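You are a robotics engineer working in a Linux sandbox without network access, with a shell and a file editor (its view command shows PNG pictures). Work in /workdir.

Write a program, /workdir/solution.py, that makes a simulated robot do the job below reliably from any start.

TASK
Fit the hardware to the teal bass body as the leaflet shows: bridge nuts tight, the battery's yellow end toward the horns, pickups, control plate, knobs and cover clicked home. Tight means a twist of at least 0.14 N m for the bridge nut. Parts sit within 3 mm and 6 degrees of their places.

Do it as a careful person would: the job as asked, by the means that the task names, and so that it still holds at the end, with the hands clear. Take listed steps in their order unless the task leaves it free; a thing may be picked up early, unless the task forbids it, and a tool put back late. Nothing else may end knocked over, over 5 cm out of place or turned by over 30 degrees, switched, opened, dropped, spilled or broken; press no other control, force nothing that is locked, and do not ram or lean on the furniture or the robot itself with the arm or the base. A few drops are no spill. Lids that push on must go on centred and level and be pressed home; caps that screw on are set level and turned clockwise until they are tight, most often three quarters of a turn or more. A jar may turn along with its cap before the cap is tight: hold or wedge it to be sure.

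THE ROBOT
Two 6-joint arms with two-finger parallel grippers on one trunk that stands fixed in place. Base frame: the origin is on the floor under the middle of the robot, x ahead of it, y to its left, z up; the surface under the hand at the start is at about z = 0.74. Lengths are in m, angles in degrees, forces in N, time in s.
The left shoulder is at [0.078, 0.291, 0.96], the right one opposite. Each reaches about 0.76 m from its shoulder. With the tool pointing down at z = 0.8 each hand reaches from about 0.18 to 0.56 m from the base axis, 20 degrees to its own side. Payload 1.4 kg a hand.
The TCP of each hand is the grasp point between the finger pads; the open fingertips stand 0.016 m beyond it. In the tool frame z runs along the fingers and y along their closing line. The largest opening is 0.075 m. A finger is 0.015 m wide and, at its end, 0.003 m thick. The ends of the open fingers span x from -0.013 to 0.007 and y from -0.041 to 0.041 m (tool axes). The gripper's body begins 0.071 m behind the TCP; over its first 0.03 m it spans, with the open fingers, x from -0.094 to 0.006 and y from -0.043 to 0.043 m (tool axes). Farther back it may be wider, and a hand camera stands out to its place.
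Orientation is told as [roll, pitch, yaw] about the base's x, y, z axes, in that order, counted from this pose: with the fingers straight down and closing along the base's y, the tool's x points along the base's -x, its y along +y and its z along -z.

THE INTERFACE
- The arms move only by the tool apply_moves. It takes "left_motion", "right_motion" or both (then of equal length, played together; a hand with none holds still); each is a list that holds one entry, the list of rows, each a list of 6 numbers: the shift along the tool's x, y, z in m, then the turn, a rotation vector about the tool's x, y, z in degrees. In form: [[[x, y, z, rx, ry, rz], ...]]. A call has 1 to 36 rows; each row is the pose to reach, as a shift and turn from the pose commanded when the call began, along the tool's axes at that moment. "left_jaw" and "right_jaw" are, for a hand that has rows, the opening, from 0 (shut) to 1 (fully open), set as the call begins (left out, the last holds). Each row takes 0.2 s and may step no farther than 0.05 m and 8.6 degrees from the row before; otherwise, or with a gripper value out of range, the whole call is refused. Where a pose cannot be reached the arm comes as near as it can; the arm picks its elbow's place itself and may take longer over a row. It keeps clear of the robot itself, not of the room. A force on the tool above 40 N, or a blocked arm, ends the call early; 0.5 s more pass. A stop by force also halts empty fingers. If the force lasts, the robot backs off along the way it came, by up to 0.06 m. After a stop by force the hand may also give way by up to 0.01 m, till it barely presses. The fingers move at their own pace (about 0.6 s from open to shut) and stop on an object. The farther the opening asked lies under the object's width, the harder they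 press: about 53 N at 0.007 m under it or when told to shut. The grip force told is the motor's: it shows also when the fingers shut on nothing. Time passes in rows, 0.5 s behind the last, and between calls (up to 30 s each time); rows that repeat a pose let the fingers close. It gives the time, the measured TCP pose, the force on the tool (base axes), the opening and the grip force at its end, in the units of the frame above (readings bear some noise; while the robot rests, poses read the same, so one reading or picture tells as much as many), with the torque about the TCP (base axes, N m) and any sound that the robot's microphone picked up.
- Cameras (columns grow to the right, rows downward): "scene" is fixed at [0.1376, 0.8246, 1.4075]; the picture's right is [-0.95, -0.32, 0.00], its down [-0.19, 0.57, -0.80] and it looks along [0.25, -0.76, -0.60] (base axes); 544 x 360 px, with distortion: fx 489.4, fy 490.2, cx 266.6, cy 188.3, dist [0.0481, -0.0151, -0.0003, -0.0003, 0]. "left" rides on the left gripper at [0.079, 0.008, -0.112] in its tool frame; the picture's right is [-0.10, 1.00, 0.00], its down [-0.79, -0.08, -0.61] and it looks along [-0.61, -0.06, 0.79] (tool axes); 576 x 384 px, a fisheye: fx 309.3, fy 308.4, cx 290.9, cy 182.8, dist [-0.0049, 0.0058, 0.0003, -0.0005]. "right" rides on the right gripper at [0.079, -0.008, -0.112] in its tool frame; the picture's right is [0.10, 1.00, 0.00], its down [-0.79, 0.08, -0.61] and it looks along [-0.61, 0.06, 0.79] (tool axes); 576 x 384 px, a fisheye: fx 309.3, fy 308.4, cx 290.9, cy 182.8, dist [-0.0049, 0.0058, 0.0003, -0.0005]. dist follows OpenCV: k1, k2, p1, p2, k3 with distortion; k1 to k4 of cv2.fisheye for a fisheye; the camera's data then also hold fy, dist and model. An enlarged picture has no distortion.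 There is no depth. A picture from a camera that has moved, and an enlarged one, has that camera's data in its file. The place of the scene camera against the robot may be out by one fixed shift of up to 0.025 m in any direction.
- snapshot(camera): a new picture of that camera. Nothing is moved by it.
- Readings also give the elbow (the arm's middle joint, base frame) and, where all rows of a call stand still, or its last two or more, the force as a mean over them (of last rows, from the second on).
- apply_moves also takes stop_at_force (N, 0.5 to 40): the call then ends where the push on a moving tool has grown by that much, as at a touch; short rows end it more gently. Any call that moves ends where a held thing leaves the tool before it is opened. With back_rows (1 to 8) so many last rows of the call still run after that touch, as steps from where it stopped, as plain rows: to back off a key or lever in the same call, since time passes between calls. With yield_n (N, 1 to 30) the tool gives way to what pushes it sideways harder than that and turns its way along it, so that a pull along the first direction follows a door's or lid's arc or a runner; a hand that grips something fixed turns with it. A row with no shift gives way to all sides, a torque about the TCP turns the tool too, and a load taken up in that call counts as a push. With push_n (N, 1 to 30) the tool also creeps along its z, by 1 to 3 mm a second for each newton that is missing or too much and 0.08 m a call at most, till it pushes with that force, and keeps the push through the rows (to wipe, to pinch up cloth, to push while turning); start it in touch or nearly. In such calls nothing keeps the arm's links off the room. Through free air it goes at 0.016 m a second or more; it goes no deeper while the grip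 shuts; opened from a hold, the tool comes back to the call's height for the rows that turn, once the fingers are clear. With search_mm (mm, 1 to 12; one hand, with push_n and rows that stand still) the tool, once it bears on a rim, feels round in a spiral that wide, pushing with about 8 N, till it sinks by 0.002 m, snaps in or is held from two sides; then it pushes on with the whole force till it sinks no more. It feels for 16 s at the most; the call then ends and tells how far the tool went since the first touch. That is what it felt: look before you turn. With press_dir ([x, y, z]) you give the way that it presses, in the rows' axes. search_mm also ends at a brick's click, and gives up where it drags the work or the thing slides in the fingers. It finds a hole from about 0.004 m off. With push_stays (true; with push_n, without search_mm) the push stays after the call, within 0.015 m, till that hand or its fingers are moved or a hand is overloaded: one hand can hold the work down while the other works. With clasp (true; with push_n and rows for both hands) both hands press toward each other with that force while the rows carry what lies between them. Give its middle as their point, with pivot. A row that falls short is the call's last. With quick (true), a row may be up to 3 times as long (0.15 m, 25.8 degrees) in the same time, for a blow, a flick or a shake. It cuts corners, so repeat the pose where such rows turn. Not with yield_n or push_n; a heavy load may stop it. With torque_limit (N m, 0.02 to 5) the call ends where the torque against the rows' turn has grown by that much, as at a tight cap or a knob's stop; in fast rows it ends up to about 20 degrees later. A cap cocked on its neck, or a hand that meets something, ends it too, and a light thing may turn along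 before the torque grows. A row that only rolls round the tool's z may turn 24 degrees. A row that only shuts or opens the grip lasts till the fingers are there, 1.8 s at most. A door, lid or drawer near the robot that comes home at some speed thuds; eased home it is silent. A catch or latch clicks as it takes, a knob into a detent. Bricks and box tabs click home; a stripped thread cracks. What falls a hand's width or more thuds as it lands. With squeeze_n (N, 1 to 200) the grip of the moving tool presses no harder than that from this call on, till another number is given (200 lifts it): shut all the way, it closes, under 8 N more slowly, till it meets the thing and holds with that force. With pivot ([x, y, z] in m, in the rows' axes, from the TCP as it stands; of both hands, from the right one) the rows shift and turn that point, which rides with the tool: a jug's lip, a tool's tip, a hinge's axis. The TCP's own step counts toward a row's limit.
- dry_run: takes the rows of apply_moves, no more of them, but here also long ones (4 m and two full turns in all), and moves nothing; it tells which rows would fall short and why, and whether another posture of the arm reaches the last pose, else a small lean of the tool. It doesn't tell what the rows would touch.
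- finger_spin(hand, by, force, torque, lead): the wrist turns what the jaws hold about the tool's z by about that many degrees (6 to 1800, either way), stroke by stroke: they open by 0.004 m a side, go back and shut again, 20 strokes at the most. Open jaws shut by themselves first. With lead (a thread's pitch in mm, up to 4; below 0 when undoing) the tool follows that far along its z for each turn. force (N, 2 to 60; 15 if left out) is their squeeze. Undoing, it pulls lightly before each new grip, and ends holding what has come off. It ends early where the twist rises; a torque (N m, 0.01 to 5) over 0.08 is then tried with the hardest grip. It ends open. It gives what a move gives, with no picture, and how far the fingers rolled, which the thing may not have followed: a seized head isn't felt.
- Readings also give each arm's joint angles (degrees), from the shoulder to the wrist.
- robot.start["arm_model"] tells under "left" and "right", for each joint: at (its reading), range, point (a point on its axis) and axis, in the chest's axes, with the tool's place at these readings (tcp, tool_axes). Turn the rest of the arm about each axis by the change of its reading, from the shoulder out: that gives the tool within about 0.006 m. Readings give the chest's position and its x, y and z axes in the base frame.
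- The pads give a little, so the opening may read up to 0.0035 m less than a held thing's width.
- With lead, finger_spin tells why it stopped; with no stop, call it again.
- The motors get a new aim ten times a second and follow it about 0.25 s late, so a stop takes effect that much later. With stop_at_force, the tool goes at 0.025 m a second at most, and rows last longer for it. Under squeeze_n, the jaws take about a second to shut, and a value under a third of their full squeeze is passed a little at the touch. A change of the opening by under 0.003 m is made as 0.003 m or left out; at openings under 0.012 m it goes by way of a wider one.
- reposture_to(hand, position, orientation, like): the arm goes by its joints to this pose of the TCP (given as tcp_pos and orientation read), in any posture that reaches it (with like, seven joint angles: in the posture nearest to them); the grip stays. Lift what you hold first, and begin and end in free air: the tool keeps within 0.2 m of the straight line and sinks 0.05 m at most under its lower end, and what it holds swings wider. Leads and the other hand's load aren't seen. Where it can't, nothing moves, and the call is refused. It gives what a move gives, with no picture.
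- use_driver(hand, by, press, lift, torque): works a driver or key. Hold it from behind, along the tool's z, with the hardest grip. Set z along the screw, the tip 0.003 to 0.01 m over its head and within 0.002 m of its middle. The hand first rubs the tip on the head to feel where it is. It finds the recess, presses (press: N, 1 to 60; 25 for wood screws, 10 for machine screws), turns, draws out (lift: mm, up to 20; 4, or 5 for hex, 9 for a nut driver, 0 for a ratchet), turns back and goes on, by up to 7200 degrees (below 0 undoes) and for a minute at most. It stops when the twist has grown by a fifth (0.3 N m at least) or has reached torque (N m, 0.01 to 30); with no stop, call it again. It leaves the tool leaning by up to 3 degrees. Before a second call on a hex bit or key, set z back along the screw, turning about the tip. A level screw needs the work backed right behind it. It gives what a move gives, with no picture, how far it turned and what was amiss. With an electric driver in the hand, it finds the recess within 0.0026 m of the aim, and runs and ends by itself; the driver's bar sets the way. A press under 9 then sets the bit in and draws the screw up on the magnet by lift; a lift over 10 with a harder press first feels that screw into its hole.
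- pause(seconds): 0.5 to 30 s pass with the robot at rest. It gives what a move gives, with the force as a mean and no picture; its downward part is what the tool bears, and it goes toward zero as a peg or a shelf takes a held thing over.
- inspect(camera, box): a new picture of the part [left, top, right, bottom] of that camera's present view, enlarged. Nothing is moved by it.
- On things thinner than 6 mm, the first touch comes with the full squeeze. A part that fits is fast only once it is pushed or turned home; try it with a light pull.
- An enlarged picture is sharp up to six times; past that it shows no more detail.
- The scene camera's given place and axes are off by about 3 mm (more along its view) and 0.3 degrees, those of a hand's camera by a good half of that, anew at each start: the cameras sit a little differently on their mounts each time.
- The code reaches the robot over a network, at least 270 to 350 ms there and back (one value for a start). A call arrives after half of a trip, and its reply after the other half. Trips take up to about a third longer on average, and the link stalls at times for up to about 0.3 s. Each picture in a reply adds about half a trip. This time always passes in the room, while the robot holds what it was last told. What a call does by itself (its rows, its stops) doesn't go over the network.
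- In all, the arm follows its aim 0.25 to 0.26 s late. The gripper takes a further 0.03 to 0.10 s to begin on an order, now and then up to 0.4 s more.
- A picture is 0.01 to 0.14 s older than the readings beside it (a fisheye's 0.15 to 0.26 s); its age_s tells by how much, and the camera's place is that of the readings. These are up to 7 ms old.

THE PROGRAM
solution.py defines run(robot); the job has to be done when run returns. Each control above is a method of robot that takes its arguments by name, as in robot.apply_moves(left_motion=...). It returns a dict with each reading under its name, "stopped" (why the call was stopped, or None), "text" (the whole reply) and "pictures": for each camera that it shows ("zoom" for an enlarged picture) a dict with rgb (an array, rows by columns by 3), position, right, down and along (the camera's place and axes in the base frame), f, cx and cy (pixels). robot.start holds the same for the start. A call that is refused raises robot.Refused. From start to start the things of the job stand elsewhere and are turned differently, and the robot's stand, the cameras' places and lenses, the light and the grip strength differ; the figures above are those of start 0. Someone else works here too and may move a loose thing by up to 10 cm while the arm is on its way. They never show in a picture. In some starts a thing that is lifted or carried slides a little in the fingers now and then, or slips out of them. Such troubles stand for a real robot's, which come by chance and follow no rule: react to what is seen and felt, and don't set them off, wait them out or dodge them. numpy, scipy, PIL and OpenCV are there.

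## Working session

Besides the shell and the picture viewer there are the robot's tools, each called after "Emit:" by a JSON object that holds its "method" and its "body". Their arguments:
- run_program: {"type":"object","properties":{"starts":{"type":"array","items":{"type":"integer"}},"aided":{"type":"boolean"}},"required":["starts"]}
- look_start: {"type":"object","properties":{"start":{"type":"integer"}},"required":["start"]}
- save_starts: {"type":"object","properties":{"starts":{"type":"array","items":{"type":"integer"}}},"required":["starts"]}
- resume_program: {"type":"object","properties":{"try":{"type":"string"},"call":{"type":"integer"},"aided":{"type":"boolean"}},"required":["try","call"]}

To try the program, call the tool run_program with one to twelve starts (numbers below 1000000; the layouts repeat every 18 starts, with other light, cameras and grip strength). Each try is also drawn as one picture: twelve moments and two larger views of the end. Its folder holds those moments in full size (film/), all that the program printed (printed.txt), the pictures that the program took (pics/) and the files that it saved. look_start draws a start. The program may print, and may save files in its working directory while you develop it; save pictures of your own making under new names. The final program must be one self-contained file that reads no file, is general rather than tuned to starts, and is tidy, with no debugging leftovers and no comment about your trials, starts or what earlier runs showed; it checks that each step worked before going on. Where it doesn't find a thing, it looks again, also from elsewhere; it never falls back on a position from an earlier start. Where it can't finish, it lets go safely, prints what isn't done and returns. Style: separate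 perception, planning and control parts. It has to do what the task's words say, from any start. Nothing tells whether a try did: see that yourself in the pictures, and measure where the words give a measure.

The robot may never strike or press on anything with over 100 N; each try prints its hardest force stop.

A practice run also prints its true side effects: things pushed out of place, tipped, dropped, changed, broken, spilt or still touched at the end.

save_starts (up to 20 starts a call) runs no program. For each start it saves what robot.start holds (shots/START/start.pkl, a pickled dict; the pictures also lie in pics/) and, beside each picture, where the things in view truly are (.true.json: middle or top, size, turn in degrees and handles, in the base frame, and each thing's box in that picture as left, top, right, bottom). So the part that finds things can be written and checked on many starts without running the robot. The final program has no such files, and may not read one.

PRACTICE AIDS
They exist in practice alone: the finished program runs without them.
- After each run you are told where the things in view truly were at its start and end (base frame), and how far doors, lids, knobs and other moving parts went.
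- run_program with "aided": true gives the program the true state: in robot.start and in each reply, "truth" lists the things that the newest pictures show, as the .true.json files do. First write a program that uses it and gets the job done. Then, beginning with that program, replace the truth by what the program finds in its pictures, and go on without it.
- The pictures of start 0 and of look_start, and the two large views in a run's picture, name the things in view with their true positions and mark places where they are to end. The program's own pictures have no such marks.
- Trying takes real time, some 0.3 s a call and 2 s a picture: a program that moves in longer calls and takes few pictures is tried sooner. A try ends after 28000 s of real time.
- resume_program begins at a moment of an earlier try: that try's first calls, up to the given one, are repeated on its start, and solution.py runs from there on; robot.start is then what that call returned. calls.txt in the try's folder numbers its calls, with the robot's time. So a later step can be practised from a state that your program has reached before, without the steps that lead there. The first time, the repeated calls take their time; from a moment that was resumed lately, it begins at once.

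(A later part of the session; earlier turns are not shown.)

```bash
cd /workdir && cat src/56_recognise.py src/57_spot.py
```

```text
# ======================================================================================
# Perception: telling which part lies where, and how
# ======================================================================================

class EdgeMap:
    """A picture spread over a level, as the strength of its edges in twelve directions."""

    BINS = 12

    def __init__(self, view, centre, half, cell):
        self.view, self.centre, self.cell = view, centre, cell
        self.half = int(half / cell)
        run = np.arange(-self.half, self.half + 1) * cell
        points = centre + np.stack(np.meshgrid(run, run, [0], indexing="ij"), -1)[:, :, 0]
        pixels = view.project(points)
        octave = int(np.clip(np.log2(1.5 * cell * view.scale(centre)), 0, 3))
        image = sample(view.smooth(octave), pixels)
        self.shown = (((pixels > 3) & (pixels < view.size - 4)).all(-1)
                      & (sample(view.clear().astype(np.float32), pixels) > 0.9))
        dx, dy = np.gradient(image, axis=(0, 1))
        xx, yy, xy = (dx * dx).mean(2), (dy * dy).mean(2), (dx * dy).mean(2)
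        size, direction = np.sqrt(xx + yy), 0.5 * np.arctan2(2 * xy, xx - yy)
        strength = size ** 2 / (size ** 2 + (1.2 + 0.03 * image.mean(2)) ** 2)
        cells = np.stack(np.indices(size.shape)[::-1], -1)
        across = np.stack([np.sin(direction), np.cos(direction)], -1)
        strength *= self.shown & (size >= np.maximum(sample(size, cells + across),
                                                     sample(size, cells - across)))
        self.layers = []
        for k in range(self.BINS):
            layer = (strength * np.cos(direction - k * np.pi / self.BINS) ** 8).astype(np.float32)
            for radius, share in ((3, 0.85), (3, 0.6)):
                layer = np.maximum(layer, share * cv2.dilate(layer, np.ones((radius, radius))))
            self.layers.append(np.where(self.shown, layer - 0.35, 0))
        self.layers = np.array(self.layers, np.float32)

    def best_shift(self, shape, pose, span):
        """The best score of the shape within so far of this pose, and the shift that has it."""
        eye = self.view.eye
        edges = shape.edges(apply(inverse(pose), eye))
        edges = edges[slice(None, None, max(1, len(edges.weight) // 90))]
        points = apply(pose, np.array([edges.points, edges.points + 1e-4 * edges.along]).reshape(-1, 3))
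        flat = eye + (points - eye) * (self.centre[2] - eye[2]) / (points[:, 2:] - eye[2])
        flat, ahead = ((flat - self.centre)[:, :2] / self.cell + self.half).reshape(2, -1, 2)
        bins = np.round((heading(ahead - flat) + 90) / 180 * self.BINS).astype(int) % self.BINS
        steps, side = np.arange(-int(span / self.cell), int(span / self.cell) + 1), 2 * self.half + 1
        row, column = np.clip(np.round(flat).astype(int), steps[-1], side - 1 - steps[-1]).T
        windows = np.lib.stride_tricks.sliding_window_view(self.layers, (len(steps),) * 2, (1, 2))
        score = np.tensordot(edges.weight / edges.weight.sum(),
                             windows[bins, row - steps[-1], column - steps[-1]], 1)
        i, j = np.unravel_index(score.argmax(), score.shape)
        return score[i, j], np.array([steps[i], steps[j], 0]) * self.cell


@cache
def attitudes(kind, leaning):
    """Ways in which a part can lie: on its faces or, if it may lean, also tipped from them."""
    ups = np.array(kind.faces)
    if leaning:
        tips = turn(Z, np.arange(0, 360, 90)) @ turn(X, 24)
        ups = np.vstack([ups] + [(swing(Z, up) @ tips)[:, :3, 2] for up in ups])
    if kind.round:
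        tilts = np.arange(0, 181, 22.5) if leaning else angle(ups, Z)
        ups = turn(Y, np.unique(tilts))[:, :3, 2]
    step = np.clip(0.35 / kind.shape.reach, 5, 15)
    found = np.zeros((0, 4, 4))
    for pose in np.vstack([turn(Z, np.arange(0, 360, step)) @ swing(up, Z) for up in ups]):
        if (kind.turn_between(found, pose) > 3).all():
            found = np.concatenate([found, pose[None]])
    return found


def lay_down(kind, attitude, place):
    """The pose of a part that lies in this attitude with its middle over a point of the ground."""
    lowest = apply(attitude, kind.shape.hull - kind.middle)[:, 2].min()
    return shift(place - lowest * Z) @ attitude @ shift(-kind.middle)


def grounded(kind, pose):
    """This pose, moved up or down onto the table, the mat or the body if it is that near to one."""
    drops = apply(pose, kind.shape.hull)[:, 2].min() - np.array([TABLE_TOP, MAT_TOP, BODY_TOP])
    drop = min(drops, key=abs)
    return shift(0, 0, -drop) @ pose if abs(drop) < 0.005 or drops[0] < 0 else pose


def scan_poses(maps, kind, choices, span, ground, count, apart):
    """The best of these attitudes, so many degrees apart, each as a pose for every edge map."""
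    tries = []
    for attitude in choices:
        pose = lay_down(kind, attitude, ground * Z)
        middle, total, poses = apply(pose, kind.middle), 0.0, []
        for edges in maps:
            ray = edges.centre - edges.view.eye
            aimed = shift(edges.centre + ray * (middle[2] - edges.centre[2]) / ray[2] - middle) @ pose
            score, move = edges.best_shift(kind.shape, aimed, span)
            total += score / len(maps)
            poses.append(shift(move) @ aimed)
        tries.append((total, poses))
    best = []
    for _, poses in sorted(tries, key=lambda entry: -entry[0]):
        if all(kind.turn_between(poses[0], other[0]) > apart for other in best):
            best.append(poses)
        if len(best) == count:
            break
    return best


def fit_views(kind, poses, views, prior, blockers):
    """Fit a part to views whose places are each a little off, from its pose in each of them.

    Returns the common pose, how sure that is, and each view's own fit.
    """
    pivot = np.mean([apply(pose, kind.middle) for pose in poses], 0)
    guess = shift(pivot) @ spin(poses[0]) @ shift(-kind.middle)
    play, degrees = np.linalg.inv(doubt(1.5, 0.3)), np.repeat([1, 180 / np.pi], 3)
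    for spans in ((3, 2), (1.5, 1)):
        total, pull, centres = prior.copy(), np.zeros(6), []
        for view, start in zip(views, poses):
            fit = fit_shape(kind.shape, guess, [view], prior, spans, pivot, blockers, start)
            own = twist(shift(-pivot) @ fit.pose @ inverse(guess) @ shift(pivot)) / degrees
            damping = np.linalg.inv(np.eye(6) + fit.information @ play)
            total += damping @ fit.information
            pull += damping @ (fit.information + prior) @ own
            centres.append(apply(fit.pose, kind.middle))
        move = np.linalg.solve(total, pull) * degrees
        common = shift(pivot) @ untwist(move) @ shift(-pivot) @ guess
        poses = [shift(centre) @ spin(common) @ shift(-kind.middle) for centre in centres]
    fits = [fit_shape(kind.shape, pose, [view], doubt(1, 0.7), (1, 0.8), apply(pose, kind.middle),
                      blockers) for view, pose in zip(views, poses)]
    return common, total, fits


def tones(view, points, octave=0):
    """Brightness, warmth and greenness (logarithms) with which these points show."""
    red, green, blue = np.moveaxis(np.log(sample(view.smooth(octave), view.project(points)) + 4),
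                                   -1, 0)
    return (red + green + blue) / 3, red - blue, green - (red + blue) / 2


# The brightness against the ground, the warmth and the greenness that each material can show.
TONES = {"black": ((-3, -0.12), (-0.35, 0.8), (-0.07, 0.16)),
         "cream": ((-0.45, 1.2), (-0.2, 0.4), (0.005, 0.11)),
         "brass": ((-2, 1.5), (0.3, 3), (0.12, 1)), "yellow": ((-2, 1), (0.3, 3), (0.12, 1)),
         "blue": ((-2, 0.5), (-1.5, -0.25), (-0.35, -0.06)),
         "chrome": ((-1, 1.5), (-0.4, 0.8), (-0.1, 0.13)),
         "steel": ((-1, 1), (-0.35, 0.5), (-0.08, 0.08))}


def colour_match(view, kind, pose, blockers):
    """The share of a part's faces that show their material's colour, the worst counting most."""
    points, owner = kind.shape.faces(apply(inverse(pose), view.eye))
    points = apply(pose, points)
    ring = apply(pose, kind.middle) + layers(circle(kind.size + 0.016), -0.01)
    shown, ring = view.shows(points, 3, blockers), ring[view.shows(ring, 3, blockers)]
    if shown.sum() < 8 or not len(ring):
        return 0.0
    light, warm, _ = tones(view, ring)
    seen = np.array(tones(view, points[shown])).T - [np.median(light + 0.6 * (warm < -0.3)), 0, 0]
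    materials = np.array([solid.material for solid in kind.shape.solids])[owner[shown]]
    limits = np.array([TONES[material] for material in materials])
    right = ((seen > limits[..., 0]) & (seen < limits[..., 1])).all(1)
    return min((right[materials == m].sum() + 1) / ((materials == m).sum() + 1) for m in materials)


def markedness(view, kind, pose):
    """How plainly the top shows its marks: above zero if they are there, below if it is blank."""
    lines = MM * np.vstack([np.linspace(mark.points, np.roll(mark.points, 1, 0), 12).reshape(-1, 3)
                            for mark in kind.shape.marks])
    facing = unit(apply(inverse(pose), view.eye) - lines.mean(0))[2]
    if facing < 0.25:
        return 0.0
    half = np.ptp(kind.shape.hull, axis=0)[:2] / 2 - (1.5 + 0.5 / facing) * MM
    grid = np.stack(np.meshgrid(*(np.arange(-h, h, 0.3 * MM) for h in half), lines[:1, 2],
                                indexing="ij"), -1)[:, :, 0]
    if view.shows(apply(pose, lines)).mean() < 0.9:
        return 0.0
    patch = np.log(sample(view.smooth(0), view.project(apply(pose, grid))) + 10)
    slope = np.gradient(cv2.GaussianBlur(patch, (0, 0), 1.2), axis=1)
    busy = ((slope - cv2.GaussianBlur(slope, (0, 0), 6)) ** 2).sum(2) + 1e-9
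    near = cKDTree(lines).query(grid)[0] < MM
    ratio = busy[near].mean() / busy[~near & near.any(1)[:, None]].mean()
    return np.clip(np.log(ratio) - 0.8, -0.8, 1.2)


@dataclass(eq=False)
class Finding:
    """A part as some views show it. Evidence is the length of edge (m) that speaks for it."""
    kind: Kind
    pose: np.ndarray
    views: list
    poses: list
    support: float
    colour: float
    evidence: float
    sureness: float = np.inf

    @property
    def credible(self):
        return self.support > 0.45 and self.colour > 0.4 and self.evidence > 0.45 * self.kind.size

    @property
    def core(self):
        """Points well within the part."""
        return apply(self.pose, (self.kind.shape.skin + self.kind.middle) / 2)

    def settle_alias(self):
        """Of the poses with the same outline, take the one that puts the marks where they are."""
        middle = self.kind.middle
        aliases = shift(middle) @ self.kind.aliases @ shift(-middle)
        if len(aliases) > 1:
            scores = np.array([sum(markedness(view, self.kind, pose @ alias)
                                   for view, pose in zip(self.views, self.poses))
                               for alias in aliases])
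            best = np.argmax(scores + 0.1 * (np.arange(len(scores)) == 0))
            upright = aliases[:, 2, 2] * aliases[best, 2, 2] > 0
            self.sureness = scores[best] - scores[~upright].max()
            self.pose, self.poses = self.pose @ aliases[best], [p @ aliases[best] for p in self.poses]


def weigh(kind, poses, views, prior, terrain, top):
    """Fit a part, and judge the result; it should rest on the terrain, at that level at most."""
    blockers = [(terrain, np.eye(4), 0.0)]
    pose, _, fits = fit_views(kind, poses, views, prior, blockers)
    length = sum(fit.length for fit in fits)
    borne = sum(fit.length * fit.support for fit in fits)
    colour = max(colour_match(view, kind, fit.pose, blockers) for view, fit in zip(views, fits))
    hull = apply(pose, kind.shape.hull)
    grounds = np.minimum(terrain.height(hull, 0.004), top)
    afloat = max((hull[:, 2] - grounds).min(), TABLE_TOP - hull[:, 2].min(), 0)
    likely = min(1, 0.3 + colour) / (1 + (afloat / 0.012) ** 4)
    return Finding(kind, pose, views, [fit.pose for fit in fits],
                   min(fit.support for fit in fits), colour,
                   likely * (borne - 0.3 * length) / len(views))


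NUDGES = turn(np.array(list(product((-7, 0, 7), repeat=3))))


def recognise(kind, views, point, span, terrain):
    """The pose near a point in which a part of this kind best explains the views."""
    top = BODY_TOP if point[2] > BODY_TOP - 0.005 else MAT_TOP
    grounds = terrain.height(point + layers(circle(kind.size / 2 + 2 * span, sides=8), 0))
    grounds = np.minimum(grounds, top) if top == MAT_TOP else np.array([top])
    ground, even = (grounds.min() + grounds.max()) / 2, grounds.min() > top - 0.002
    maps = [EdgeMap(view, view.ground(view.project(point), ground + 0.012),
                    span + 0.62 * kind.size + 0.01, max(0.55 * MM, kind.size / 110))
            for view in views]

    def best_of(choices, count, apart, rotation):
        prior = doubt((10, 10, 3 if even else 6), rotation)
        return max((weigh(kind, poses, views, prior, terrain, top)
                    for poses in scan_poses(maps, kind, choices, span, ground, count, apart)),
                   key=lambda finding: finding.evidence)

    best = best_of(attitudes(kind, False), 4, 12, (1, 1, 8))
    if best.support < (0.5 if even else 0.72) and best.colour > 0.15:
        leaning = best_of(attitudes(kind, True), 5, 25, 12)
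        nudged = best_of(NUDGES @ spin(leaning.pose), 3, 5, 6)
        best = max(best, leaning, nudged, key=lambda f: f.evidence * (1 if f is best else 0.9))
    best.settle_alias()
    return best




# ======================================================================================
# Perception: what lies on the mat and the table
# ======================================================================================

def disc(diameter):
    return cv2.getStructuringElement(cv2.MORPH_ELLIPSE, (diameter, diameter))


def tidy(mask, closing, opening):
    """A mask with its gaps and holes filled and its thin streaks taken off."""
    mask = cv2.morphologyEx(mask.astype(np.uint8), cv2.MORPH_CLOSE, disc(closing))
    for outline in cv2.findContours(mask, cv2.RETR_EXTERNAL, cv2.CHAIN_APPROX_SIMPLE)[0]:
        if cv2.contourArea(outline) < 6000:
            cv2.fillPoly(mask, [outline], 1)
    return cv2.morphologyEx(mask, cv2.MORPH_OPEN, disc(opening))


def silhouettes(view, placed, grown):
    """The pixels that these shapes cover, grown by so many m."""
    mask = np.zeros(view.rgb.shape[:2], np.uint8)
    for shape, pose in placed:
        for solid in shape.solids:
            corners = apply(pose, solid.corners)
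            if shape.reach > 0.1:
                corners = np.vstack([apply(pose, np.linspace(a, b, 30)) for a, b, *_ in solid.creases])
            corners = corners[angle(corners - view.eye, view.pose[:3, 2]) < 75]
            if len(corners):
                hull = cv2.convexHull(view.project(corners).clip(-3000, 3000).astype(np.int32))
                rim = 2 * (grown + solid.radius) * view.scale(corners.mean(0))
                cv2.fillPoly(mask, [hull], 1)
                cv2.polylines(mask, [hull], True, 1, int(np.clip(rim, 1, 60)))
    return mask


def within_mat(points):
    """How far these points of the mat's frame lie within its rim."""
    return np.minimum(0.2585 - np.abs(points[..., 0] - 0.1035), 0.3855 - np.abs(points[..., 1]))


def coloured(warm, green):
    """Where these tones are yellow, and where they are blue."""
    return (green > 0.2) & (warm > 0.55), (green < -0.07) & (warm < -0.3)


class Ground:
    """A view spread over the mat and the table beside it, in cells of the mat's frame."""

    CELL = 0.001
    PLACES = np.stack(np.mgrid[-0.21:0.44:CELL, -0.62:0.62:CELL, 0:1], -1)[:, :, 0].astype("f")

    def __init__(self, view, mat, body):
        self.view, self.mat, self.level = view, mat, MAT_TOP
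        eye = apply(inverse(mat), view.eye)
        reach = min(0.45, 1.8 * eye[2])
        near = np.linalg.norm(self.PLACES[::4, ::4] - eye, axis=2) < reach
        rows, columns = (np.flatnonzero(near.any(k)) * 4 for k in (1, 0))
        local = self.PLACES[rows[0]:rows[-1] + 1, columns[0]:columns[-1] + 1]
        self.corner, self.points = local[0, 0], apply(mat, local)
        self.pixels = view.project(self.points)
        covered = silhouettes(view, [(LEAFLET, mat), (PLATFORM, np.eye(4))], 0.008)
        for height in (0, -20, -40):
            outline = view.project(apply(body, layers(BODY_OUTLINE, height) * MM))
            outline = [outline.clip(-3000, 3000).astype(np.int32)]
            cv2.fillPoly(covered, outline, 1)
            cv2.polylines(covered, outline, True, 1, int(0.018 * view.scale(body[:3, 3])))
        table = local[..., 0] + (local[..., 0] - eye[0]) * (MAT_TOP - TABLE_TOP) / eye[2] > TABLE_EDGE
        self.shown = ((self.spread(view.clear() & (covered == 0)) > 0.99) & table
                      & ((self.pixels > 3) & (self.pixels < view.size - 4)).all(-1)
                      & (np.linalg.norm(local - eye, axis=2) < reach))
        self.sort_colours(within_mat(local))

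    def sort_colours(self, inside):
        """Mark the cells by what they show; inside is how far each lies within the mat."""
        octave = int(np.clip(np.log2(self.view.focal[0] / 300), 0, 2))
        light, warm, green = tones(self.view, self.points, octave)
        slope = np.hypot(*np.gradient(light))
        grey = (np.abs(warm) < 0.13) & (np.abs(green) < 0.04)
        wood = (np.abs(warm - 0.45) < 0.2) & (green > 0.01) & (green < 0.14)
        light = light - self.usual(light, np.where(inside > 0, grey, wood) & self.shown)
        rim = (np.abs(inside) < 0.014) & (warm > 0) & (warm < 0.7) & (np.abs(green - 0.05) < 0.08)
        self.bare = (np.where(inside > 0, grey, wood) | rim) & (light > -1) & (light < 0.4)
        self.yellow, self.blue = coloured(warm, green)
        hue = np.abs(green + 0.02 - 0.2 * warm)
        unlike = ((light < -0.45) | (light > 0.3) | (warm < -0.09)
                  | (inside < -0.008) & (warm < 0.24))
        self.pale = ((hue < 0.07) & (np.abs(warm) < 0.3) & unlike
                     | (hue < 0.1) & (warm < 0.8) & (light < -0.9)
                     | (slope > 0.07) & (inside > 0.008))
        self.pale &= (cv2.dilate(self.blue.astype(np.uint8), disc(5)) == 0) & ~self.yellow

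    def spread(self, image):
        return sample(image.astype(np.float32), self.pixels)

    def behind(self, cells, points):
        """What these cells hold where the view sees the points."""
        eye = self.view.eye
        flat = eye + (points - eye) * (MAT_TOP - eye[2]) / (points[..., 2:] - eye[2])
        index = (apply(inverse(self.mat), flat) - self.corner)[..., 1::-1] / self.CELL
        return sample(np.pad(cells.astype(np.uint8), 1), index + 1) > 0

    @staticmethod
    def usual(light, plain):
        """The brightness of the bare ground about each cell."""
        if not plain.any():
            return light
        small, weight = light[::6, ::6], plain[::6, ::6].astype(np.float32)
        usual = np.full_like(small, np.median(light[plain]))
        for width in (20, 10, 6):
            trust = weight * np.exp(-((small - usual) / 0.3) ** 2) + 1e-3
            usual += (cv2.GaussianBlur(trust * (small - usual) * weight, (0, 0), width)
                      / (cv2.GaussianBlur(trust, (0, 0), width) + 0.02))
        return cv2.resize(usual, light.shape[::-1])

    def without(self, known, grown):
        """The cells in view that none of the known parts covers."""
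        covered = silhouettes(self.view, [(part.kind.shape, part.pose) for part in known], grown)
        return self.shown & (self.spread(covered) < 0.5)

    def blobs(self, known):
        """Patches that may be parts, other than the known ones; the largest come first."""
        free = self.without(known, 0.005)
        cut = cv2.dilate((~self.shown).astype(np.uint8), disc(5)) > 0
        found = []
        for colour, mask in (("blue", tidy(self.blue & free, 3, 11)),
                             ("yellow", tidy(self.yellow & free, 5, 7)),
                             ("pale", tidy(self.pale & free, 7, 9)),
                             ("broken", tidy(self.pale & free, 15, 11))):
            count, labels = cv2.connectedComponents(mask)
            for own in (labels == k for k in range(1, count)):
                middle, sides, _ = cv2.minAreaRect(self.points[own][:, :2].astype(np.float32))
                ray = np.r_[middle, self.level] - self.view.eye
                found.append(Blob(colour, self.view.eye + ray * (1 + 0.008 / ray[2]), max(sides),
                                  cut[own].any()))
        return sorted((blob for blob in found if blob.kinds()), key=lambda blob: -blob.length)


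class BodyTop(Ground):
    """A view spread over the top of the body, where a part may have come to lie."""

    def __init__(self, view, body):
        local = np.stack(np.mgrid[-0.22:0.22:self.CELL, -0.16:0.14:self.CELL, 0:1], -1)[:, :, 0]
        self.view, self.level, self.points = view, BODY_TOP, apply(body, local)
        self.pixels = view.project(self.points)
        top = np.zeros(local.shape[:2], np.uint8)
        for outline, value in ((BODY_OUTLINE, 1), (NECK_POCKET, 0), *((c, 0) for c in CAVITIES)):
            cells = (outline * MM - local[0, 0, :2]) / self.CELL
            cv2.fillPoly(top, [cells[:, ::-1].astype(np.int32)], value)
        covered = silhouettes(view, [(Shape([solid]), body) for solid in BODY.solids], 0.002)
        self.shown = ((self.spread(view.clear() & (covered == 0)) > 0.99) & (top > 0)
                      & ((self.pixels > 3) & (self.pixels < view.size - 4)).all(-1))
        self.yellow, self.blue = coloured(*tones(view, self.points)[1:])
        self.pale = (self.spread(teal(view)) < 0.5) & ~self.yellow & ~self.blue


@dataclass(eq=False)
class Blob:
    """A patch of one sort in a view; it may be cut off by what hides the rest."""
    sort: str
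    point: np.ndarray
    length: float
    cut: bool

    SIZES = {"blue": [(BATTERY, 14, 65)], "yellow": [(SADDLE, 7, 40)],
             "broken": [(COVER, 40, 200), (WIDE_PICKUP, 60, 260), (SLIM_PICKUP, 60, 260),
                        (BRIDGE, 60, 260), (PLATE, 60, 260)]}
    SIZES["pale"] = [(SADDLE, 12, 45), (NUT, 12, 70), (KNOB, 12, 70)] + SIZES["broken"]

    def kinds(self):
        """The sorts of hardware that could make such a patch."""
        return [kind for kind, low, high in self.SIZES[self.sort]
                if low * (0.6 if self.cut else 1) < self.length / MM < high]

    def span(self, kind):
        """How far from the patch's middle such a part's middle may lie."""
        return np.clip(abs(self.length - 0.85 * kind.size) / 2 + 0.008, 0.008, 0.06)


def carve(grounds, known, places):
    """How high unknown things stand at these places: the room that no view shows to be empty."""
    levels = TABLE_TOP + np.arange(3, 34, 3) * MM
    points = places[..., None, :] * [1, 1, 0] + levels[:, None] * Z
    taken = empty = False
    for ground in grounds:
        free = ground.without(known, 0.003)
        filled = cv2.morphologyEx((free & ~ground.bare).astype(np.uint8), cv2.MORPH_OPEN, disc(3))
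        filled = cv2.morphologyEx(filled, cv2.MORPH_CLOSE, disc(7)) > 0
        taken = taken | ground.behind(free & filled, points)
        empty = empty | ground.behind(free & ~filled, points)
    return np.where(taken & ~empty, levels, 0).max(-1)
```

```bash
cd /workdir && cat src/76_bench.py
```

```text
# ======================================================================================
# Control: looking over the workplace
# ======================================================================================

PARKED = np.array([-50.0, -10, 115, 75, 90, 0])


class Bench:
    """What is known of the workplace, and the moves that find it out."""

    def __init__(self, robot):
        self.link = Link(robot)
        self.arms = {hand: Arm(self.link, hand) for hand in HANDS}
        self.rng = np.random.default_rng(0)
        self.body = self.mat = self.bare = None
        self.loose, self.fitted, self.last_seen, self.shunned = [], [], {}, []
        self.clutter = Terrain.flat(0).heights

    def settle(self, body, mat):
        """Take over the places of the body and the mat; the fitted parts ride with the body."""
        body = level(body, BODY_TOP)
        for part in self.fitted:
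            part.pose = body @ inverse(self.body) @ part.pose
        self.body, self.mat = body, level(mat, MAT_TOP)
        self.bare = Terrain.around(self.mat, self.body)

    def terrain(self, without=(), doubted=0.0):
        """All that is known but these parts, the clutter taken as lower by so much."""
        ground = Terrain(np.maximum(self.bare.heights, self.clutter - doubted), self.shunned)
        return ground.plus([(part.kind.shape, part.pose) for part in self.loose + self.fitted
                            if part not in without])

    def room_for(self, part, doubted):
        """The terrain in which a part is handled; fingers on a saddle pass close by the next."""
        alike = [other for other in self.fitted if other.kind is part.kind is SADDLE]
        return self.terrain([part] + alike, doubted).plus(
            [(SADDLE_CORE, other.pose) for other in alike if other is not part])

    def missing(self, kind, support=0.0):
        return len(kind.seats) - sum(part.kind is kind and part.support > support
                                     for part in self.loose + self.fitted)

    def seated(self, kind, number):
        return next((part for part in self.fitted if part.kind is kind and part.number == number),
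                    None)

    def lose(self, part):
        """Note that a part is no longer where it was thought to be."""
        for parts in (self.loose, self.fitted):
            if part in parts:
                parts.remove(part)
        self.last_seen[part.kind] = part.centre

    def loosen(self, part):
        """Note that a part lies loose about where it was thought to be."""
        self.lose(part)
        self.loose.append(Part(part.kind, part.pose, part.support))

    def use(self, hand, margin=0.012):
        """That arm, with the other one out of its way."""
        for other in self.arms.values():
            if other.hand != hand and np.abs(other.angles - PARKED).max() > 12:
                other.go(self.terrain(), PARKED, margin=margin)
        return self.arms[hand]

    def set_up(self):
        body = level(self.find_body(), BODY_TOP)
        self.settle(body, guess_mat(body))
        self.calibrate()

    def find_body(self):
        """A first place for the body: from where the hands are, or else by looking around."""
        for arm in self.arms.values():
            fit = sight_body([arm.snapshot()], None, 0, 0)
            if fit:
                return fit.pose
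        self.bare = Terrain.flat(TABLE_TOP + 0.12).plus([(PLATFORM, np.eye(4))])
        for hand, reach, inward in product(HANDS, (0.25, 0.33), (45, 10)):
            arm = self.use(hand)
            out = turn(Z, -arm.kinematics.side * inward)
            tool = shift(arm.kinematics.base + 0.03 * Z) @ out @ shift(reach, 0, 0) @ DOWN
            arm.go(self.bare, arm.kinematics.solve(tool), OPEN)
            fit = sight_body([arm.snapshot()], None, 0, 0)
            if fit:
                return fit.pose
        raise Trouble("the bass body is not to be seen")

    def find_body_again(self):
        """Look whether the body still lies where it did."""
        view = self.look_at(self.body[:3, 3], 0.3, distances=(0.27, 0.34)).snapshot()
        fit = sight_body([view], self.body, 6, 2)
        if fit and gap(fit.pose, self.body)[0] > 0.004:
            self.settle(fit.pose, self.mat)

    def measure_mount(self, arm):
        views = []
        for opening in (0.025, OPEN):
            arm.set_jaw(opening, 4)
            view = arm.enlarge(apply(arm.tool, [(0, y, 0) for y in (-0.04, 0.04)]))
            view.pose, view.blockers = view.local, []
            views.append((view, arm.opening))
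        arm.set_mount(fit_mount(views) @ arm.mount)

    def sight_from_afar(self, arm, postures):
        """Look at the body from a posture that is unlike the earlier ones."""
        margin = 0.03 if len(postures) > 1 else 0.05
        targets = apply(self.body, BODY.point[::20])
        q, shown, _ = sight_options(self.bare, arm.kinematics, arm.lens, targets, (0.2, 0.34),
                                    margin, self.rng)
        if not len(q):
            raise Trouble("the body is out of the arm's sight")
        unlike = np.min([np.linalg.norm((q - p) * [0.3, 1, 1, 1, 1, 0.5], axis=1)
                         for p in postures], 0) if postures else 100 - 30 * travel(arm.angles, q)
        arm.go(self.bare, q[np.argmax(unlike * np.minimum(shown.mean(1), 0.75) ** 3)], OPEN, margin)
        if not postures:
            self.measure_mount(arm)
        postures.append(arm.angles)
        view = arm.snapshot()
        return view, sight_body([view], self.body, *((15, 4) if len(postures) < 3 else (4, 1)))

    def calibrate(self, looks=7):
        """Measure both arms' errors against the body, and find the mat."""
        kinematics = {hand: arm.kinematics for hand, arm in self.arms.items()}
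        sightings, views = [], []
        for hand in HANDS:
            arm, postures = self.use(hand, 0.04), []
            for _ in range(looks):
                view, fit = self.sight_from_afar(arm, postures)
                if fit:
                    tool = arm.tool
                    sightings.append(Sighting(hand, arm.joints,
                                              inverse(tool) @ fit.pose, fit.information))
                    views.append((view, inverse(fit.pose) @ view.pose))
                    body, misses = calibrate(kinematics, sightings, self.body)
                    self.settle(body, guess_mat(body))
        for view, against_body in views:
            view.pose = self.body @ against_body
        views = [view for view, _ in views]
        for hand, arm in self.arms.items():
            own = [view for view in views if view.hand == hand]
            arm.white = mat_colour(own, self.body)
            for view in own:
                view.balance(arm.white)
        self.settle(self.body, fit_mat(views, self.body).pose)

    def floor(self, top=MAT_TOP):
        """Points up to that level where a part can lie within an arm's reach."""
        places = np.stack(np.mgrid[-0.21:0.36:0.02, -0.52:0.521:0.02, 0:1], -1).reshape(-1, 3)
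        points = apply(self.mat, places)
        points[:, 2] = self.bare.height(points) + 0.008
        reach = [np.linalg.norm((points - arm.kinematics.base)[:, :2], axis=1)
                 for arm in self.arms.values()]
        return points[(self.bare.height(points, 0.006) < top + 0.003) & (np.min(reach, 0) < 0.68)]

    def survey(self, points):
        """Views that show these points from near and from above, as far as that can be."""
        terrain, unseen = self.terrain(doubted=1), np.ones(len(points), bool)
        high = Terrain(np.maximum(terrain.heights, BODY_TOP))
        for hand in sorted(HANDS, key=lambda hand: -travel(self.arms[hand].angles, PARKED)):
            side = self.arms[hand].kinematics.side
            for _ in range(8):
                todo = np.flatnonzero(unseen & (side * points[:, 1] > -0.03))
                if len(todo) < 3:
                    break
                arm = self.arms[hand]
                q, shown, ray = sight_options(terrain, arm.kinematics, arm.lens, points[todo],
                                              (0.22, 0.32), 0.05, self.rng)
                shown &= (np.linalg.norm(ray, axis=2) < 0.4) & (angle(ray, Z) < 50)
                if not len(q) or shown.sum(1).max() < 3:
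                    break
                best = np.argmax(shown.sum(1) * (1 - 0.1 * travel(arm.angles, q)))
                self.use(hand).go(high, q[best], OPEN, 0.004)
                unseen[todo[shown[best]]] = False
                yield arm.snapshot()

    def look_at(self, point, size, earlier=(), axis=Z, distances=(0.19, 0.25)):
        """Bring a camera near a point: away from the earlier views, and facing along the axis."""
        terrain = self.terrain(doubted=0.015)
        high = Terrain(np.maximum(terrain.heights, BODY_TOP))
        targets = point + np.array(list(product((0, -1, 1), (0, -1, 1), [0]))) * size / 3
        targets[:, 2] = np.clip(terrain.height(targets), point[2] + 0.004, point[2] + 0.05)

        def remoteness(arm):
            parked = np.abs(arm.angles - PARKED).max() < 12
            return np.linalg.norm((point - arm.kinematics.base)[:2]) + 0.08 * parked

        for arm in sorted(self.arms.values(), key=remoteness):
            q, shown, ray = sight_options(terrain, arm.kinematics, arm.lens, targets, distances,
                                          0.035, self.rng)
            if len(q) and shown[:, 0].any():
                ray = unit(ray[:, 0])
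                unlike = np.min([angle(ray, view.eye - point) for view in earlier]
                                + [np.full(len(q), 50)], 0)
                worth = (4 * shown.mean(1) + 2 * shown[:, 0] - 0.3 * travel(arm.angles, q)
                         - np.abs(angle(ray, Z) - 28) / 30 + unlike / 25
                         + 2 * np.minimum(np.abs(ray @ axis), 0.5))
                self.use(arm.hand).go(high, q[worth.argmax()], OPEN, 0.004)
                return arm
        raise Trouble("no camera can look there")

    def grounds(self, view, points):
        """The view spread over the levels on which these points lie."""
        high = points[:, 2] > BODY_TOP
        return ([Ground(view, self.mat, self.body)] if not high.all() else []) + (
            [BodyTop(view, self.body)] if high.any() else [])

    def find_parts(self, points, kinds=LEAFLET_ORDER, support=0.6):
        """Look over these points, and then closely at each patch that may be a missing part."""
        blobs = [blob for view in self.survey(points) for ground in self.grounds(view, points)
                 for blob in ground.blobs(self.loose + self.fitted)]

        def order(blob):
            outside = -within_mat(apply(inverse(self.mat), blob.point)) - blob.length / 2
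            return np.ceil(max(outside, 0) / 0.02), blob.point[1] > 0, blob.cut, -blob.length

        seen = []
        for blob in sorted(blobs, key=order):
            known = any(part.covers(blob.point[None], 0.011) for part in self.loose)
            again = any(np.linalg.norm(blob.point - other.point) < 0.012
                        and blob.length < 1.5 * other.length for other in seen)
            wanted = any(kind in kinds and self.missing(kind, support) > 0 for kind in blob.kinds())
            near = np.linalg.norm(points - blob.point, axis=1).min() < 0.05 + blob.length / 2
            if wanted and near and not (known and blob.length < 0.14 or again):
                seen.append(blob)
                with suppress(Trouble):
                    self.examine(blob)

    def seek(self, kind):
        """A loose part of this kind; a missing one is sought near its last place, then all over."""
        floor = self.floor(BODY_TOP)
        away = np.linalg.norm((floor - self.last_seen.get(kind, np.inf))[:, :2], axis=1)
        for points in (floor[away < 0.13], floor, None):
            parts = [part for part in self.loose if part.kind is kind]
            if parts:
                return min(parts, key=lambda part: (not part.studied, angle(part.pose[:3, 2], Z)))
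            if points is not None and len(points):
                self.find_parts(points, [kind], 0.0)
        raise Trouble(f"a {kind.name} is not to be found")

    def examine(self, blob):
        """Note the parts that an enlarged picture shows where this patch was."""
        half = max(blob.length / 2, 0.025) + 0.03
        view = self.look_at(blob.point, blob.length).enlarge(blob.point[None], half)
        (ground,), tried, found = self.grounds(view, blob.point[None]), [], []
        while True:
            terrain = self.terrain(doubted=1)
            patches = [patch for patch in ground.blobs(self.loose + self.fitted)
                       if np.linalg.norm(patch.point - blob.point) < half - 0.015]
            for patch in patches:
                for kind in patch.kinds():
                    if not any(kind is other and np.linalg.norm(patch.point - point) < 0.006
                               for other, point in tried):
                        tried.append((kind, patch.point))
                        found.append(recognise(kind, [view], patch.point, patch.span(kind), terrain))
            found = [finding for finding in found if finding.credible and not any(
                part.covers(finding.core, 0.0) for part in self.loose + self.fitted)]
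            if not found:
                return
            best = max(found, key=lambda finding: finding.evidence)
            found.remove(best)
            self.loose.append(Part(best.kind, grounded(best.kind, best.pose), best.support))
            if self.missing(best.kind) < 0:
                self.loose.remove(min((part for part in self.loose if part.kind is best.kind),
                                      key=lambda part: part.support))

    def study(self, part):
        """Look at a part from several sides; note how it lies and what stands around it."""
        kind, zooms, wides, terrain = part.kind, [], [], self.terrain([part], 1)
        while len(zooms) < 4:
            arm = self.look_at(part.centre, kind.size, zooms, part.pose[:3, 2])
            zooms.append(arm.enlarge(part.centre[None], kind.size / 2 + 0.022))
            wides.append(arm.snapshot())
            if len(zooms) > 1:
                found = recognise(kind, zooms[-3:], part.centre, 0.01, terrain)
                plain = (gap(flattened(kind, found.pose), np.eye(4))[1] < 4
                         and within_mat(apply(inverse(self.mat), part.hull)).min() > 0.02)
                if found.sureness > 0.5 and (len(zooms) > 2 or found.credible and plain):
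                    break
        if not found.credible:
            self.lose(part)
            raise Trouble(f"the {kind.name} is not where it was")
        part.pose, part.studied = grounded(kind, found.pose), True
        for view, pose in zip(wides[-3:], found.poses):
            view.pose = shift(part.centre - apply(pose, kind.middle)) @ view.pose
        self.map_clutter(part.centre, wides[-3:])

    def map_clutter(self, centre, views, half=0.11):
        grid = Terrain.GRID
        window = tuple(slice(*ends) for ends in zip(grid.index(centre - half),
                                                    grid.index(centre + half)))
        places = grid.points(0)[window]
        heights = carve([Ground(view, self.mat, self.body) for view in views], self.loose, places)
        shaded = self.bare.height(places, 0.03) > MAT_TOP + 0.02
        self.clutter[window] = np.where(shaded, 0, heights)
```

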